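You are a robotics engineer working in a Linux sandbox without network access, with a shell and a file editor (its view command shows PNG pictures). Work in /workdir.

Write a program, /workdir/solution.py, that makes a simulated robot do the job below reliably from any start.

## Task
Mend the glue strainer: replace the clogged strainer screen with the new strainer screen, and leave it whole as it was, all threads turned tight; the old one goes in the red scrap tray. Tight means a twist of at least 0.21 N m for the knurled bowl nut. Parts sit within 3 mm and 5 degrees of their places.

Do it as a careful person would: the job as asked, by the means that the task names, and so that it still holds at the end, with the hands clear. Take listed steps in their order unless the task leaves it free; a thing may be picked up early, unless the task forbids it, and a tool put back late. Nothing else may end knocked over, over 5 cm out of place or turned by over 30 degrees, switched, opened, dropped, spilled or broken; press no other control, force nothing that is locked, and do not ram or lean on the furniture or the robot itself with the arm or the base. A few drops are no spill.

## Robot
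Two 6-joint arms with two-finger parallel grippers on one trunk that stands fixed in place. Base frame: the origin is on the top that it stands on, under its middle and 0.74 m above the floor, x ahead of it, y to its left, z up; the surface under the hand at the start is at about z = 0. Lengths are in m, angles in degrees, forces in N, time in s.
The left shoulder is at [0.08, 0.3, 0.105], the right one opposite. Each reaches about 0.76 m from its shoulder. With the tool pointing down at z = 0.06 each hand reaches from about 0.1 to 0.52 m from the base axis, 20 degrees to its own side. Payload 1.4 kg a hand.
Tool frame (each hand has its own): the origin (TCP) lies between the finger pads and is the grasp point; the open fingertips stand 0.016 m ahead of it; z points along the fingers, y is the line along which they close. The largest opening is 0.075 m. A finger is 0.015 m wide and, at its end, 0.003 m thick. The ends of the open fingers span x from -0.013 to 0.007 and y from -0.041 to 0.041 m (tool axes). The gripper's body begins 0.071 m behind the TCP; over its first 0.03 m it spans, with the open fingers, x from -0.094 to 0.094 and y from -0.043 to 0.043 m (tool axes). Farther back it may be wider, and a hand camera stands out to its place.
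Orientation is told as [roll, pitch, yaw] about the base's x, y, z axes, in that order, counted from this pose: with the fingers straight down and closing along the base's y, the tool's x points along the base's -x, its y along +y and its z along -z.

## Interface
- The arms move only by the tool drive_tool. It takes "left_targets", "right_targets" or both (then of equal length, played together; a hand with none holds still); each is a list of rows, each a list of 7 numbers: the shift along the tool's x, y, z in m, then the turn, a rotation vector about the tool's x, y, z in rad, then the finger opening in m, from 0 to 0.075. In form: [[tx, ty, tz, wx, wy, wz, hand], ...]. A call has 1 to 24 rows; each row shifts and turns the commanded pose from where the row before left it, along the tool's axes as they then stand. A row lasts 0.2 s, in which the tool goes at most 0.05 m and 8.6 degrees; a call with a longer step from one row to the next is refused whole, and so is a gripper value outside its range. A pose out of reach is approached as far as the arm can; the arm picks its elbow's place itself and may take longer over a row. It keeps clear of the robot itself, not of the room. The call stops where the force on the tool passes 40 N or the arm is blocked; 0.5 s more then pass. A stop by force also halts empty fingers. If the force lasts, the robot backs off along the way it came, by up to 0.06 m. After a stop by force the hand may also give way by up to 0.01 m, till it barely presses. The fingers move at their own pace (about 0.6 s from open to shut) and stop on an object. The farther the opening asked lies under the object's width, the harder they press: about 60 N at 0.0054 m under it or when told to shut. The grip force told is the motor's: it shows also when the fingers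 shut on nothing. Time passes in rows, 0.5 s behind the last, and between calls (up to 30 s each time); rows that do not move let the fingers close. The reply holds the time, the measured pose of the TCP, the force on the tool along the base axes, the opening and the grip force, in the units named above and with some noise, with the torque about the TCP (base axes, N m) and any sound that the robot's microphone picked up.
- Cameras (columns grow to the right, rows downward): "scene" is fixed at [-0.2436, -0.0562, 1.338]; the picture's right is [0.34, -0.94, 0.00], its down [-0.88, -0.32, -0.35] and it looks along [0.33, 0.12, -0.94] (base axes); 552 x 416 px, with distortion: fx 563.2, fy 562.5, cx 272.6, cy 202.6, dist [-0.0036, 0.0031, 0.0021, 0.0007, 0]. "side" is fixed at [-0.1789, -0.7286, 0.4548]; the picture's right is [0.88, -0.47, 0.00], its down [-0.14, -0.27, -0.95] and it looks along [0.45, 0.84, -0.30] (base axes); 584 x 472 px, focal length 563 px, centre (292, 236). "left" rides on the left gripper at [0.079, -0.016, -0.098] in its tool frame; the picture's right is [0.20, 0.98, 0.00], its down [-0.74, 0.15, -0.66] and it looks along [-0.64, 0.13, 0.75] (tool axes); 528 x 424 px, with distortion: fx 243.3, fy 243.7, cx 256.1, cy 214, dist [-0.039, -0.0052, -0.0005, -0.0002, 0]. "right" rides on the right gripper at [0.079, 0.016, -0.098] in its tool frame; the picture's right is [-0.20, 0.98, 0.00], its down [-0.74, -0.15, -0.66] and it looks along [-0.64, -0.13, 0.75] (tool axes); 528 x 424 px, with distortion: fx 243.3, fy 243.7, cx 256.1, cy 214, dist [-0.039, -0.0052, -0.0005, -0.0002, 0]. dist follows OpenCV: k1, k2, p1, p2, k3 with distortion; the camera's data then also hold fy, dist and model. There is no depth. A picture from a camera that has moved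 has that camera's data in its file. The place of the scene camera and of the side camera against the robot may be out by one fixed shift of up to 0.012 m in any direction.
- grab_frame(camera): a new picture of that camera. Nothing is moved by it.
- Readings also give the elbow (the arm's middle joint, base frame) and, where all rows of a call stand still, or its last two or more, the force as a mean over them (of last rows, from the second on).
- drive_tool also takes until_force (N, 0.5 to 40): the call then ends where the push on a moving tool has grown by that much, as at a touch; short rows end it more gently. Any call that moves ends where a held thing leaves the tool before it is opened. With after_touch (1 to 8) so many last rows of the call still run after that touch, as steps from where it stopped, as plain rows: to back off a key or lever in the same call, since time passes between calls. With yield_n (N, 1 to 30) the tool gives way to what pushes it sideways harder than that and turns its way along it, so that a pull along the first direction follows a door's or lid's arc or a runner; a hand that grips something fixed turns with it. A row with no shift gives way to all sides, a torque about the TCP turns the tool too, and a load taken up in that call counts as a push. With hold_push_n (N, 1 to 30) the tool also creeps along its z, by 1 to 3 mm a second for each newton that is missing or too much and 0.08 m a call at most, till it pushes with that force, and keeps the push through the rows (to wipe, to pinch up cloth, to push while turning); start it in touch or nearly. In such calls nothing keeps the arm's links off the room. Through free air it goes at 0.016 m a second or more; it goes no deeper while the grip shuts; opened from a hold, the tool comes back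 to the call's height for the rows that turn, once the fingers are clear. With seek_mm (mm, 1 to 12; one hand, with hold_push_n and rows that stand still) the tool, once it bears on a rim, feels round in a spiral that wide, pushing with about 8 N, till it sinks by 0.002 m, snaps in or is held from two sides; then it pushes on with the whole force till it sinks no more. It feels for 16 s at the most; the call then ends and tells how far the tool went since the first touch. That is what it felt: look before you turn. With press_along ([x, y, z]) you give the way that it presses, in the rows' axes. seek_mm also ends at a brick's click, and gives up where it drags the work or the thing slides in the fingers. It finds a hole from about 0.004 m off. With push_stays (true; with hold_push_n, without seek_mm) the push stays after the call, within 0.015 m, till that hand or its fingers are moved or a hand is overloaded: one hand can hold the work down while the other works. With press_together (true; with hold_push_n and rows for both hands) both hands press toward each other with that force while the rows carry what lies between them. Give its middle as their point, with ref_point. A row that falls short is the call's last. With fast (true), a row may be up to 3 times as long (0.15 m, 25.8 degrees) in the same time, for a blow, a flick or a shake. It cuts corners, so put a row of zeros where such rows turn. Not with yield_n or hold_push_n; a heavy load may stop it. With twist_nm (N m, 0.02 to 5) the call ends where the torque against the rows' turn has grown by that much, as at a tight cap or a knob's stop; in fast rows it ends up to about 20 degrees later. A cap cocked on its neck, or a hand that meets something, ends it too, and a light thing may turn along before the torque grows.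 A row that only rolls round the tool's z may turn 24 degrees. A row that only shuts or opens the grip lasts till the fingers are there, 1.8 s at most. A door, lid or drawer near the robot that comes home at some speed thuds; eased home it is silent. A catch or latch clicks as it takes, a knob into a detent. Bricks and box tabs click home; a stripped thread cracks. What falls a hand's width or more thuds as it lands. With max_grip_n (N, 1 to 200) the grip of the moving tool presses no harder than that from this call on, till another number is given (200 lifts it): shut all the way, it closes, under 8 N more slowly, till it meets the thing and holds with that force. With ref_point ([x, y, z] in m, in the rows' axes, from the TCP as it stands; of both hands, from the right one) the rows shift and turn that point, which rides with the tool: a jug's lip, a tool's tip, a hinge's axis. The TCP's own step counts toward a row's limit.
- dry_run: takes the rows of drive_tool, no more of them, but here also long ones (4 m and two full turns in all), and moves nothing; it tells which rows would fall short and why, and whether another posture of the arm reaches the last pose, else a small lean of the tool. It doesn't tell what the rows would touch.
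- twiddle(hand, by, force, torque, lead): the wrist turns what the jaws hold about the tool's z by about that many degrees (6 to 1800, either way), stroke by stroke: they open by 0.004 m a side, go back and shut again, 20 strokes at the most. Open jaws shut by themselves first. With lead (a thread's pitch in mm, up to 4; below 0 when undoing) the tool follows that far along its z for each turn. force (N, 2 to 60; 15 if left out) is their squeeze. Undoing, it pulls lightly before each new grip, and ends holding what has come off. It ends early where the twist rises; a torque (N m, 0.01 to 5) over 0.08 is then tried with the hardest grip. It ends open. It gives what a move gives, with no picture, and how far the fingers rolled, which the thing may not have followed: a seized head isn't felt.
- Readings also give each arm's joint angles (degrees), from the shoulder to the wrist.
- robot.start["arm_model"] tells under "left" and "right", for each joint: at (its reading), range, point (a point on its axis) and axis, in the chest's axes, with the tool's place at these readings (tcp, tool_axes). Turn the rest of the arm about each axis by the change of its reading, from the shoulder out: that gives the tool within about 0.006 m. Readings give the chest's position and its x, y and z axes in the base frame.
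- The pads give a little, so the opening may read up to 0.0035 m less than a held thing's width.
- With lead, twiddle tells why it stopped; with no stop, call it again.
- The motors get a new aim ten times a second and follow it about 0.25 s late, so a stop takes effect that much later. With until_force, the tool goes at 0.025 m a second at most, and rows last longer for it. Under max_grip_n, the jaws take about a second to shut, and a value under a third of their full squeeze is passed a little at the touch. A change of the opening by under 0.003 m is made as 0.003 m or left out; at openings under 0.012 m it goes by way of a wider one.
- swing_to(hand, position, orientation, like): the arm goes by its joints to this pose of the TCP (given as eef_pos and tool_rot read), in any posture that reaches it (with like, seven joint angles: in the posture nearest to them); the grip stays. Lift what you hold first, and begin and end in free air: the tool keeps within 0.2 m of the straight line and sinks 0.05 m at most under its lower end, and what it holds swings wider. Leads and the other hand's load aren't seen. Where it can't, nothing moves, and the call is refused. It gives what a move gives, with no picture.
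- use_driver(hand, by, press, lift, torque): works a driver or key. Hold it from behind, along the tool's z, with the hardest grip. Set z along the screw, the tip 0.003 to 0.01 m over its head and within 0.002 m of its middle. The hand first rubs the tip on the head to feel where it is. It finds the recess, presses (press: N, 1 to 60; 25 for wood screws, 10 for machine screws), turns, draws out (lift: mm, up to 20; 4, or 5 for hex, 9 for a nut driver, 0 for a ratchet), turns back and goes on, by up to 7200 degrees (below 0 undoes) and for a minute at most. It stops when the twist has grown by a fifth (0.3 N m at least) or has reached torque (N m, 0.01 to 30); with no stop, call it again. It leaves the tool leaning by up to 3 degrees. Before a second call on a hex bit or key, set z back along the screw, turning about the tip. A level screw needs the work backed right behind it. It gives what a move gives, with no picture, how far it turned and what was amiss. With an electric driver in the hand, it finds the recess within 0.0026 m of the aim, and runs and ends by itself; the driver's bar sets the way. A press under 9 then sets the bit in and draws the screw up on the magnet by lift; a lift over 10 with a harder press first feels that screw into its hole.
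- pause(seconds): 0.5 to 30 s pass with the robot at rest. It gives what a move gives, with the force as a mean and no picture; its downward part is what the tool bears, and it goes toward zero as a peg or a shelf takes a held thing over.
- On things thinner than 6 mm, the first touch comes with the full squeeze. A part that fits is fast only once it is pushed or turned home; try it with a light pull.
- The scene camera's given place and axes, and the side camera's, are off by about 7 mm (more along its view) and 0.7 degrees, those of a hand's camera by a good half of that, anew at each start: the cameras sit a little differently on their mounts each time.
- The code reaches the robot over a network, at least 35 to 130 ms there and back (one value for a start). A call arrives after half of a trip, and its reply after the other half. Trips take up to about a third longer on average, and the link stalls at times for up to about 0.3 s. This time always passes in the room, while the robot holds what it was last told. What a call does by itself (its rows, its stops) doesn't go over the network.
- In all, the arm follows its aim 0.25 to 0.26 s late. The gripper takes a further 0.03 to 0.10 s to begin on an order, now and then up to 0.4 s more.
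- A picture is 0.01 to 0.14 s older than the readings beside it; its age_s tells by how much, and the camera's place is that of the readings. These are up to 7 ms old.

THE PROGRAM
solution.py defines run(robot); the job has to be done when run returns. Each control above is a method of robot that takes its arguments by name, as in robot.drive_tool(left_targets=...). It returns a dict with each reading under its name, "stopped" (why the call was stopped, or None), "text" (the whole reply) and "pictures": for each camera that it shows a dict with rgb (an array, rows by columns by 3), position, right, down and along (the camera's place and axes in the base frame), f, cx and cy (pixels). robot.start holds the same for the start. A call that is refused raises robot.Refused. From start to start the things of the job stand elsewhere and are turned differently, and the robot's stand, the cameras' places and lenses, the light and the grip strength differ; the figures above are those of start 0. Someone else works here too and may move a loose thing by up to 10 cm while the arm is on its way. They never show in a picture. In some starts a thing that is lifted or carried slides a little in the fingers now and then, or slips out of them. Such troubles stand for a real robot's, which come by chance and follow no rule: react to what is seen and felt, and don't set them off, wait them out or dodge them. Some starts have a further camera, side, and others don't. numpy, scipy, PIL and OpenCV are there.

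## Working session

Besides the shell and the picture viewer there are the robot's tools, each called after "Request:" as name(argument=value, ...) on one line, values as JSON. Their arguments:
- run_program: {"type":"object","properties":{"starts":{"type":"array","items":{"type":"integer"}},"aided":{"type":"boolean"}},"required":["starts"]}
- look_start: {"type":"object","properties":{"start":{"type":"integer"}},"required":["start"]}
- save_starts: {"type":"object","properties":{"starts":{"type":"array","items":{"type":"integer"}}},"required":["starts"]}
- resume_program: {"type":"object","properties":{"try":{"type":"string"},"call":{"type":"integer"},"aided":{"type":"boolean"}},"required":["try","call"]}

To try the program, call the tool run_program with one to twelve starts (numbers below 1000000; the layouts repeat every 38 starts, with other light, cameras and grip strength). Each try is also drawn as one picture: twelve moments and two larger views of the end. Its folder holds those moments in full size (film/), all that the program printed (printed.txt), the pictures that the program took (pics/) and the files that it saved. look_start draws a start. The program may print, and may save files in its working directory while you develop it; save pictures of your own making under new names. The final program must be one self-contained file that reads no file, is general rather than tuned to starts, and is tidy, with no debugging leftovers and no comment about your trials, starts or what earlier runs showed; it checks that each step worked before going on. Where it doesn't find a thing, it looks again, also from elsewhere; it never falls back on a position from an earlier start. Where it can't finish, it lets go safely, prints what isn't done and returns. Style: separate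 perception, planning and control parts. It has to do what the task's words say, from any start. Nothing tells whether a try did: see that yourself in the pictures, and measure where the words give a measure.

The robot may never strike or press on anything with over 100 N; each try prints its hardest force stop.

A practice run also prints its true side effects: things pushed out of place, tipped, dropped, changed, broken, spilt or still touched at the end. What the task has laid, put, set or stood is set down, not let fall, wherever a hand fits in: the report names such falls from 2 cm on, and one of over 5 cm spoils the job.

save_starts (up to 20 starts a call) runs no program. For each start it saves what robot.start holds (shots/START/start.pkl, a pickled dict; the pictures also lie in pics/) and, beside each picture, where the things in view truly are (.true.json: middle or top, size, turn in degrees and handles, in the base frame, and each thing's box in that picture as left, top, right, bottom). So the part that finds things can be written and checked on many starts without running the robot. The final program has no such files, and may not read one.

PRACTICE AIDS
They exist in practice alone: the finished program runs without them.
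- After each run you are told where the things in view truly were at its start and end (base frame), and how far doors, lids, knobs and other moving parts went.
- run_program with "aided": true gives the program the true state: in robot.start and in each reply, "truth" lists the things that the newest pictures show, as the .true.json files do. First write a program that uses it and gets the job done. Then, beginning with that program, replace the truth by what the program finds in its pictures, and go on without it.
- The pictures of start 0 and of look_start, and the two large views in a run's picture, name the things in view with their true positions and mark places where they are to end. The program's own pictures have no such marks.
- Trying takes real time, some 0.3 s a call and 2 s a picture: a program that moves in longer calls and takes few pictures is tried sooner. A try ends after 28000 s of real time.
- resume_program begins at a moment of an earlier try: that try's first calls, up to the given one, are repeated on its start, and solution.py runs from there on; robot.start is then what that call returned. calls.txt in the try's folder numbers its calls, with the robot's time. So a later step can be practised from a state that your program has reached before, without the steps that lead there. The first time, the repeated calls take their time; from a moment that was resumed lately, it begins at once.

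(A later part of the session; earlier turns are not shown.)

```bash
        if part in self.scene.stack:
            self.take_off(grip, part)
        else:
            self.pick_up(grip, part)

    def shut_on(self, arm, part, frame):
        """Shut the fingers on a part whose frame has this pose; they bring it to their middle."""
        arm.set_jaws(0, part.squeeze)
        if not arm.holds(part):
            raise Trouble(f"the fingers missed the {part.name}")
        tool = arm.tool()
        in_hand = inverse(tool) @ level_pose(*frame[:2, 3], yaw_of(tool) + np.pi, frame[2, 3])
        grip_point = carry(inverse(in_hand), GRIP_POINT[None])[0]
        arm.load, arm.in_hand = part, in_hand @ pose([0, grip_point[1], 0])

    def take_off(self, grip, part):
        arm, seat = grip.arm, self.goal_place(part, STUD_SEAT)
        hover = tool_for(self.stud() + hover_height(True) * UP, grip.heading, grip.in_hand)
        self.come_over(arm, raised(hover, 0.012 * (part.height < 0.03)))
        self.look(arm, at_stud=True)
        if part is self.nut:
            self.unscrew(grip)
        else:
            arm.slide(tool_for(seat + 8 * MM * UP, grip.heading, grip.in_hand))
            self.look(arm, at_stud=True)
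            arm.close_in(tool_for(seat, grip.heading, grip.in_hand))
            arm.settle(tool_for(seat, grip.heading, grip.in_hand), 1.2 * MM)
            self.shut_on(arm, part, pose(seat))
        self.scene.stack.remove(part)
        self.way_back = hover
        self.back_out(arm, 0.008)
        self.look(arm)

    def pick_up(self, grip, part):
        arm, frames = grip.arm, self.scene.frames
        x, y, z = place_of(frames[part])
        part.tilt, frames[part] = grip.tilt, level_pose(x, y, grip.heading, z)

        def grasp(height=0.0):
            return raised(frames[part], height) @ inverse(grip.in_hand)

        def check_place(within):
            was = frames[part]
            if part in self.look_down(arm)[1]:
                self.scene.lose(part)
                raise Trouble(f"the {part.name} is not where it was")
            if np.linalg.norm(place_of(frames[part]) - place_of(was)) > within:
                raise Trouble(f"the {part.name} has been moved")

        above = clear_height(part, grip.in_hand)
        self.come_over(arm, grasp(above))
        check_place(20 * MM)
        if self.work_space(arm, part, False, grip.opening).room(np.array([grasp(above), grasp()])) < min(grip.room, 2 * ENOUGH) - 4 * MM:
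            raise Trouble(f"there is no room to take the {part.name}")
        arm.close_in(grasp(part.top() + 0.014 - tip_height(grip.in_hand)), 0.012)
        check_place(8 * MM)
        arm.close_in(grasp(3 * MM))
        arm.close_in(grasp())
        self.shut_on(arm, part, frames[part])
        self.way_back = grasp(hover_height(False))
        del frames[part]
        self.back_out(arm)
        self.look(arm)

    # ---- letting go

    def let_go(self, arm):
        arm.set_jaws(opening_for(arm.load))
        arm.load = None

    def set_down(self, arm, place, heading, in_tray=False):
        part = arm.load

        def holding(height):
            return tool_for(place + height * UP, heading, arm.in_hand)

        self.come_over(arm, holding(hover_height(False) - place[2]))
        seen, _ = self.look_down(arm)
        if in_tray:
            if TRAY not in seen:
                self.find(TRAY)
                self.way_back = None
            if TRAY not in seen or np.linalg.norm(self.goal_place(part, SCRAP) - place) > 0.02:
                raise Trouble("the tray is not where it was")
            place = self.goal_place(part, SCRAP)
        elif self.space(arm, opening_for(part), load=part_spheres(part, arm.in_hand)).room(holding(0.0)[None]) < ENOUGH:
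            raise Trouble("the place is not free")
        arm.close_in(holding(10 * MM), 0.012)
        arm.close_in(holding(-PRESS), 0.004)
        for deeper in (2, 3):
            if self.load_height(arm) < place[2] - 2 * MM:
                arm.slide(holding(-deeper * PRESS), 0.004)
        frame = arm.load_frame()
        LOG('down', arm=arm)
        self.let_go(arm)
        self.scene.frames[part] = level_pose(*frame[:2, 3], heading, place[2])
        self.way_back = raised(arm.tool(), clear_height(part, arm.in_hand))
        self.back_out(arm)
        if part in self.look_down(arm)[1]:
            self.scene.lose(part)
            raise Trouble(f"the {part.name} does not rest where it was put")

    def put_aside(self, arm, goal=ASIDE):
        """Let the load wait on the top, on its way to a goal; nearer to standing if it is not and the grip allows."""
        part, target = arm.load, self.goal_place(arm.load, goal)
        next_arm = self.nearest_arm(target)
        for tilt in righter_tilts(part, arm.in_hand) + [part.tilt]:
            held, in_hand = part.tilted(tilt), retilted(part, arm.in_hand, tilt)
            space = self.space(arm, opening_for(part), load=part_spheres(held, in_hand))
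            found = parking_place(space, held, in_hand, target, next_arm.chain.base)
            if found is not None:
                part.tilt, arm.in_hand = tilt, in_hand
                return self.set_down(arm, *found)
        raise Trouble(f"there is no place for the {part.name}")

    def over_stud(self, arm, heading, height, aside=(0, 0)):
        """The tool pose that holds the load on the stud's axis with its underside at a height."""
        return tool_for(self.stud() + [*aside, height], heading, arm.in_hand)

    def load_height(self, arm):
        return place_of(arm.load_frame())[2]

    def thread_on(self, arm, heading, rest):
        """Bring the load over the stud and down to the height `rest`, or at least past its entry."""
        part = arm.load
        self.come_over(arm, self.over_stud(arm, heading, hover_height(True)))
        self.look(arm, at_stud=True)
        arm.settle(self.over_stud(arm, heading, hover_height(True)), 1.5 * MM)
        for along, across in TRIAL_SHIFTS:
            aside = (turn(heading * UP) @ [along, across, 0])[:2]
            if part.entry < STUD_TOP:
                arm.slide(self.over_stud(arm, heading, part.entry + 12 * MM), 0.008)
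                self.look(arm, at_stud=True)
            for height in (8, 5.5, 3):
                arm.close_in(self.over_stud(arm, heading, part.entry + height * MM, aside))
                if height == 8:
                    self.look(arm, at_stud=True)
            LOG('entry', arm=arm, job=self)
            arm.close_in(self.over_stud(arm, heading, max(part.entry - 9 * MM, rest - PRESS), aside), 0.003)
            LOG('entered', arm=arm, job=self)
            if self.load_height(arm) < max(part.entry - 5 * MM, rest + 2 * MM):
                return
            LOG('NOTE', what='did not enter')
            arm.slide(self.over_stud(arm, heading, part.entry + 12 * MM))
        raise Trouble(f"the {part.name} does not go onto the stud")

    def put_on_stud(self, arm, heading):
        part = arm.load
        if part is self.nut:
            self.start_thread(arm, heading)
        else:
            self.thread_on(arm, heading, part.seat)
            arm.slide(self.over_stud(arm, heading, part.seat - PRESS), 0.005)
            LOG('seated', arm=arm, job=self)
            if self.load_height(arm) > part.seat + 3 * MM:
                raise Trouble(f"the {part.name} does not go down to its seat")
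        self.let_go(arm)
        self.scene.stack.append(part)

    # ---- the nut

    def nut_height(self):
        return self.nut.seat + THREAD_PITCH * np.clip(self.turns_out, 0, THREAD_TURNS)

    def stroke(self, arm, in_hand, start, end, press=0.0, **options):
        """Turn the hand round the stud from one heading to another, along the thread if it holds the nut."""
        u = np.linspace(0, 1, int(abs(end - start) / (7.8 * DEG)) + 2)[1:]
        before = self.nut_height()
        self.turns_out += (end - start) / (2 * np.pi) * (arm.load is not None)
        heights = before + (self.nut_height() - before) * u - press
        return arm.sweep(tool_for(self.stud() + np.outer(heights, UP), start + (end - start) * u, in_hand), **options)

    def hand_heading(self, arm, near):
        return near + wrap(yaw_of(arm.tool()) + np.pi - near)

    def regrip(self, arm, in_hand, start, end):
        """Open, turn the hand back and shut it on the nut again."""
        arm.set_jaws(opening_for(self.nut))
        arm.load = None
        hindrance = self.stroke(arm, in_hand, start, end)
        if hindrance:
            raise Trouble(f"the hand was held up: {hindrance}")
        place = self.stud() + self.nut_height() * UP
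        arm.settle(tool_for(place, end, in_hand), 1.5 * MM, 2)
        self.shut_on(arm, self.nut, pose(place))

    def lifts(self, arm, in_hand, heading):
        """Whether the nut follows a light pull."""
        before, place = self.load_height(arm), self.stud() + self.nut_height() * UP
        arm.slide(tool_for(place + 9 * MM * UP, heading, in_hand), 0.004)
        LOG('pull', rise=self.load_height(arm) - before, arm=arm)
        if self.load_height(arm) - before > 4 * MM:
            return True
        arm.slide(tool_for(place, heading, in_hand))
        return False

    def strokes(self, arm, in_hand, middle):
        first, last = stroke_headings(self.work_space(arm, self.nut, True), self.stud(), self.nut, in_hand, middle)
        LOG('strokes', first=(first - middle) / DEG, last=(last - middle) / DEG)
        if last - first < 40 * DEG:
            raise Trouble("there is no room to turn the nut")
        return first, last

    def reach_nut(self, grip):
        grip.arm.slide(tool_for(self.stud() + self.nut_height() * UP, grip.heading, grip.in_hand))
        self.look(grip.arm, at_stud=True)
        return self.strokes(grip.arm, grip.in_hand, grip.heading)

    def unscrew(self, grip):
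        arm, in_hand, heading = grip.arm, grip.in_hand, grip.heading
        first, last = self.reach_nut(grip)
        while self.turns_out < 2 * THREAD_TURNS:
            self.regrip(arm, in_hand, heading, first)
            heading = first
            for end in [grip.heading, last] if self.turns_out > THREAD_TURNS - 0.5 else [last]:
                hindrance = self.stroke(arm, in_hand, heading, end)
                LOG('undo', turns=self.turns_out, arm=arm, stop=hindrance)
                if hindrance:
                    raise Trouble(f"the nut does not turn: {hindrance}")
                heading = end
                if end == grip.heading and self.lifts(arm, in_hand, heading):
                    return
        raise Trouble("the nut does not come off")

    def start_thread(self, arm, heading):
        """Set the nut on the stud and turn it till the thread holds it."""
        self.turns_out = THREAD_TURNS
        first, _ = self.strokes(arm, arm.in_hand, heading)
        self.thread_on(arm, heading, self.nut_height())
        end = max(first + 10 * DEG, heading - 70 * DEG)
        hindrance = self.stroke(arm, arm.in_hand, heading, end, 4 * MM, twist_nm=TWIST_STOP)
        LOG('screw', turns=self.turns_out, arm=arm, stop=hindrance)
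        if self.lifts(arm, arm.in_hand, self.hand_heading(arm, end)):
            self.back_out(arm)
            self.put_aside(arm)
            self.scene.fallen.add(self.nut)
            raise Trouble("the thread does not take the nut")

    def is_tight(self, arm):
        """Whether the nut stands the twist that it has to."""
        return any(arm.twist(-1.5 * DEG) > TWIST_PROOF for _ in range(8))

    def tighten(self):
        grip = self.choose_grip(self.nut, ASIDE)
        arm, in_hand, heading = grip.arm, grip.in_hand, grip.heading
        self.calibrate(arm)
        arm.set_jaws(grip.opening)
        self.come_over(arm, tool_for(self.stud() + (hover_height(True) + 0.012) * UP, heading, in_hand))
        self.look(arm, at_stud=True)
        first, last = self.reach_nut(grip)
        while self.turns_out > -THREAD_TURNS:
            self.regrip(arm, in_hand, heading, last)
            hindrance = self.stroke(arm, in_hand, last, first, 3 * MM, twist_nm=TWIST_STOP)
            LOG('screw', turns=self.turns_out, arm=arm, stop=hindrance)
            if hindrance and self.is_tight(arm):
                LOG('tight', arm=arm)
                self.let_go(arm)
                return True
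            heading = self.hand_heading(arm, (first + last) / 2)
            self.turns_out += (heading - first) / (2 * np.pi)
        raise Trouble("the nut does not come tight")

    # ---- the steps

    def move(self, part, goal):
        """Get a part to its goal, or a stage nearer to it. Returns whether it is there."""
        if self.at_work.load is not part:
            if goal is ASIDE and part not in self.scene.stack:
                self.locate(part)
                return True
            self.take(part, goal)
        arm = self.at_work
        heading, room = (None, -1) if goal is ASIDE else self.heading_at(arm, part, arm.in_hand, goal)
        if room < ENOUGH:
            self.put_aside(arm, goal)
            return goal is ASIDE
        if goal is SCRAP:
            self.set_down(arm, self.goal_place(part, SCRAP), heading, in_tray=True)
            return self.scene.in_tray(part)
        self.put_on_stud(arm, heading)
        return True

    def locate(self, part):
        if part not in self.scene.frames:
            self.find(part)
        if part in self.scene.fallen:
            self.inspect(part)

    def come_clear(self):
        """Bring the hand up from among the things, open unless it carries a part."""
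        arm = self.at_work
        if arm.load is not None and arm.load not in self.scene.stack and not arm.holds(arm.load):
            LOG('DROP', part=arm.load, arm=arm)
            self.scene.lose(arm.load)
            arm.load = None
        if arm.load in self.scene.stack or (arm.load is None and arm.jaws == 0):
            arm.set_jaws(max(arm.opening() + 0.015, 0.05))
            arm.load = None
        self.back_out(arm)

    def do(self, step):
        """Try a step till it says that it is done."""
        self.setbacks, reason = 0, "it takes too many stages"
        for _ in range(ATTEMPTS):
            done = False
            try:
                done = step()
            except Trouble as trouble:
                LOG('TROUBLE', what=str(trouble))
                self.setbacks, reason = self.setbacks + 1, str(trouble)
            with suppress(Trouble):
                self.come_clear()
            if done:
                return
        raise Trouble(reason)

    def check_tray(self):
        self.rest(self.at_work)
        self.watch()
        known = self.old_screen in self.scene.frames and self.scene.in_tray(self.old_screen)
        return known or self.move(self.old_screen, SCRAP)

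    def leave(self):
        """Put down what is held, and take the hands away."""
        with suppress(Trouble):
            if self.at_work.load is not None:
                self.put_aside(self.at_work)
        with suppress(Trouble):
            self.come_clear()
            self.rest(self.at_work)

    def run(self):
        screen, retainer, bowl, collar, nut = self.scene.stack
        moves = [(part, ASIDE) for part in (nut, collar, bowl, retainer)] + [(screen, SCRAP)]
        moves += [(part, STUD_SEAT) for part in (self.scene.new_screen, retainer, bowl, collar, nut)]
        steps = [(f"{part.name} {goal}", partial(self.move, part, goal)) for part, goal in moves]
        steps += [("nut tight", self.tighten), ("last look at the tray", self.check_tray)]
        try:
            self.survey()
            while steps:
                LOG('STEP', part=steps[0][0])
                self.do(steps[0][1])
                steps.pop(0)
            print("Done: the strainer has its new screen and is tight; the old screen is in the tray.")
        except Trouble as trouble:
            print(f"Stopped: {trouble}. Not done:", "; ".join(name for name, _ in steps))
        if self.at_work is not None:
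            self.leave()


def run(robot):
    Job(robot).run()
E
python - <<'E'
import sys; sys.path.insert(0,'/workdir/tools')
from ed import *
sub('00','import copy\n','import copy\nfrom contextlib import suppress\n')
sub('50','''        if part not in self.scene.stack and part not in self.scene.frames:
            self.find(part)
        if part in self.scene.fallen:
            self.inspect(part)
        grip =''','''        if part not in self.scene.stack:
            self.locate(part)
        grip =''')
s=open('/workdir/tools/devhook.py').read()
s=s.replace("""out = [k['thing'], 'n',""","""out = [k['thing'], 'tilt %.0f yaw %.0f' % (getattr(b.thing, 'tilt', 0) / DEG, yaw_of(b.frame) / DEG), 'n',""")
s=s.replace("""    elif tag == 'strainer':""","""    elif tag == 'held':
        b = k['best']; out = [b.thing.name, 'step', step_between(k['before'], b.frame) / np.repeat([MM, DEG], 3), 'col %.2f match %.2f' % (b.colour, b.matched)]
    elif tag == 'strainer':""")
s=s.replace("len(k['route']), k['route'][-1] / DEG]","len(k['route']), k['route'][-1] / DEG, k['margin']]")
s=s.replace("[[0, 0, v.load.height / 2]]","[[0, 0, v.load.top() / 2]]")
s=s.replace("return (np.array(t['centre']) * 1e3, t['yaw'], t['tilt']) if t else None","return '%s y%.0f t%.0f' % (np.array(t['centre']) * 1e3, t['yaw'], t['tilt']) if t else None")
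s=s.replace("""_b.print(open('out.txt').read().splitlines()[-1][:200],""","""_b.print(*[l[:90] for l in open('out.txt').read().splitlines() if l.startswith(('Done', 'Stopped'))],""")
open('/workdir/tools/devhook.py','w').write(s)
s=open('/workdir/tools/brief.py').read()
s=s.replace("L[-1][:150]","[l[:120] for l in L if l.startswith(('Done','Stopped'))],L[-1][:10]")
open('/workdir/tools/brief.py','w').write(s)
E
python build.py dev && python -m pyflakes solution.py 2>/dev/null | head
```

```text
2319 lines
```

```bash
cd /workdir && ls && wc -l src/*.py solution.py && cat build.py && cat tools/devhook.py && cat tools/brief.py
```

```text
build.py
exp1.py
exp2.py
exp3.py
exp4.py
exp5.py
exp6.py
exp7.py
exp8.py
exp9.py
old
pics
runs
shots
solution.py
src
start0
tools
view
    29 src/00_head.py
   323 src/10_geometry.py
   271 src/20_vision.py
   194 src/21_things.py
   133 src/22_model.py
   203 src/23_finding.py
   259 src/30_planning.py
   169 src/40_control.py
   655 src/50_task.py
  2319 solution.py
  4555 total
import sys,glob,re
mode=sys.argv[1]
s='\n\n\n'.join(open(f).read().strip('\n') for f in sorted(glob.glob('/workdir/src/*.py')))+'\n'
if mode=='final':
    s=re.sub(r'^ *LOG\(.*\n','',s,flags=re.M).replace('except Trouble as trouble:\n                self.recover','except Trouble:\n                self.recover')
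else:
    s+=open('/workdir/tools/devlog.py').read()+open('/workdir/tools/devhook.py').read()
    for a in sys.argv[2:]:
        if ':' in a: r,n=a.split(':'); s+=f"REPLAY=({glob.glob('/workdir/runs/'+r+'*')[0]+'/calls.pkl'!r},{n})\n"
        else: s+=open(a).read()
open('/workdir/solution.py','w').write(s); compile(s,'solution.py','exec'); print(len(s.splitlines()),'lines')


import time as _time
np.set_printoptions(precision=1, suppress=True, linewidth=220)
_R = [None]; _HOOK = [None]; _T0 = _time.process_time()
_NAMES = {'nut': 'knurled bowl nut', 'collar': 'red sealing collar', 'bowl': 'clear strainer bowl', 'retainer': 'blue screen retainer',
          'clogged screen': 'clogged strainer screen', 'new screen': 'new strainer screen', 'scrap tray': 'red scrap tray'}
def _true(name):
    t = _R[0].truth.get(_NAMES.get(name))
    return '%s y%.0f t%.0f' % (np.array(t['centre']) * 1e3, t['yaw'], t['tilt']) if t else None
def LOG(tag, **k):
    if _HOOK[0]: _HOOK[0](tag, k)
    r = _R[0]; out = []
    if tag == 'sight':
        b = k['best']
        if b.frame is None: return
        out = [k['thing'], 'tilt %.0f yaw %.0f' % (getattr(b.thing, 'tilt', 0) / DEG, yaw_of(b.frame) / DEG), 'n', k['n'], 'at', place_of(b.frame) * 1e3, 'col %.2f sight %.2f match %.2f merit %.2f' % (b.colour, b.in_sight, b.matched, b.merit())]
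    elif tag == 'held':
        b = k['best']; out = [b.thing.name, 'step', step_between(k['before'], b.frame) / np.repeat([MM, DEG], 3), 'col %.2f match %.2f' % (b.colour, b.matched)]
    elif tag == 'strainer':
        f = k['fit']; tip = lambda F: carry(F, np.array([[0, 0, .14]]))[0]
        out = ['sight %.2f match %.2f' % (f.in_sight, f.matched), 'tip', (tip(f.frame) - tip(k['expected'])) * 1e3]
    elif tag == 'DROP':
        out = [k['part'].name, 'tool', place_of(k['arm'].tool()) * 1e3]
        for wait in (0, 1.0, 3.0):
            if wait: r.pause(seconds=wait)
            r.truth.pop(_NAMES[k['part'].name], None)
            for cam in [c for c in ('scene', 'side') if c in r.start['pictures']]: r.grab_frame(camera=cam)
            out += ['|', _true(k['part'].name)]
    elif tag == 'travel': out = [k['arm'].side, len(k['route']), k['route'][-1] / DEG, k['margin']]
    else:
        for n, v in k.items():
            if n == 'arm':
                out += ['tool', place_of(v.tool()) * 1e3, 'lag', step_between(v.aim, v.chain.forward(v.read))[[0, 1, 2, 5]] / [MM, MM, MM, DEG], 'F', v.value('force'), 'M', np.round(v.value('torque'), 2).tolist(), 'op', v.opening()]
                if v.load is not None:
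                    F = v.load_frame(); out += ['| load', carry(F, np.array([[0, 0, v.load.top() / 2]]))[0] * 1e3, 'tilt', F[:2, 2] / DEG, 'true', _true(v.load.name)]
            elif n not in ('view', 'job'): out += [n, np.round(v, 4) if isinstance(v, float) else v]
    print('%3d %5.1f %3.0f %s' % (r.n, r.t, _time.process_time() - _T0, tag), *out)
_run = run
def run(robot):
    _R[0] = _Rec(robot, globals().get('REPLAY'))
    try: _run(_R[0])
    except Exception:
        import traceback; print(traceback.format_exc()); _b.print('CRASH', traceback.format_exc()[-300:])
    _b.print(*[l[:90] for l in open('out.txt').read().splitlines() if l.startswith(('Done', 'Stopped'))], '| troubles', open('out.txt').read().count('TROUBLE'))
"""One line per trouble of the given runs."""
import sys,glob,re
for d in sorted(glob.glob('/workdir/runs/'+sys.argv[1]+'_*'),key=lambda d:int(re.findall(r'\d+',d)[-1])):
    L=open(d+'/out.txt').read().splitlines(); step=''; print('==',d.split('/')[-1],[l[:120] for l in L if l.startswith(('Done','Stopped'))],L[-1][:10])
    for l in L:
        if ' STEP ' in l: step=l.split('STEP part')[1].replace(' goal','')
        if re.search('TROUBLE|DROP|NOTE|Error',l): print('   ',l.replace('TROUBLE what ','').replace('array','').replace('; the commanded pose is now the measured one','')[:210],'<'+step)
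```

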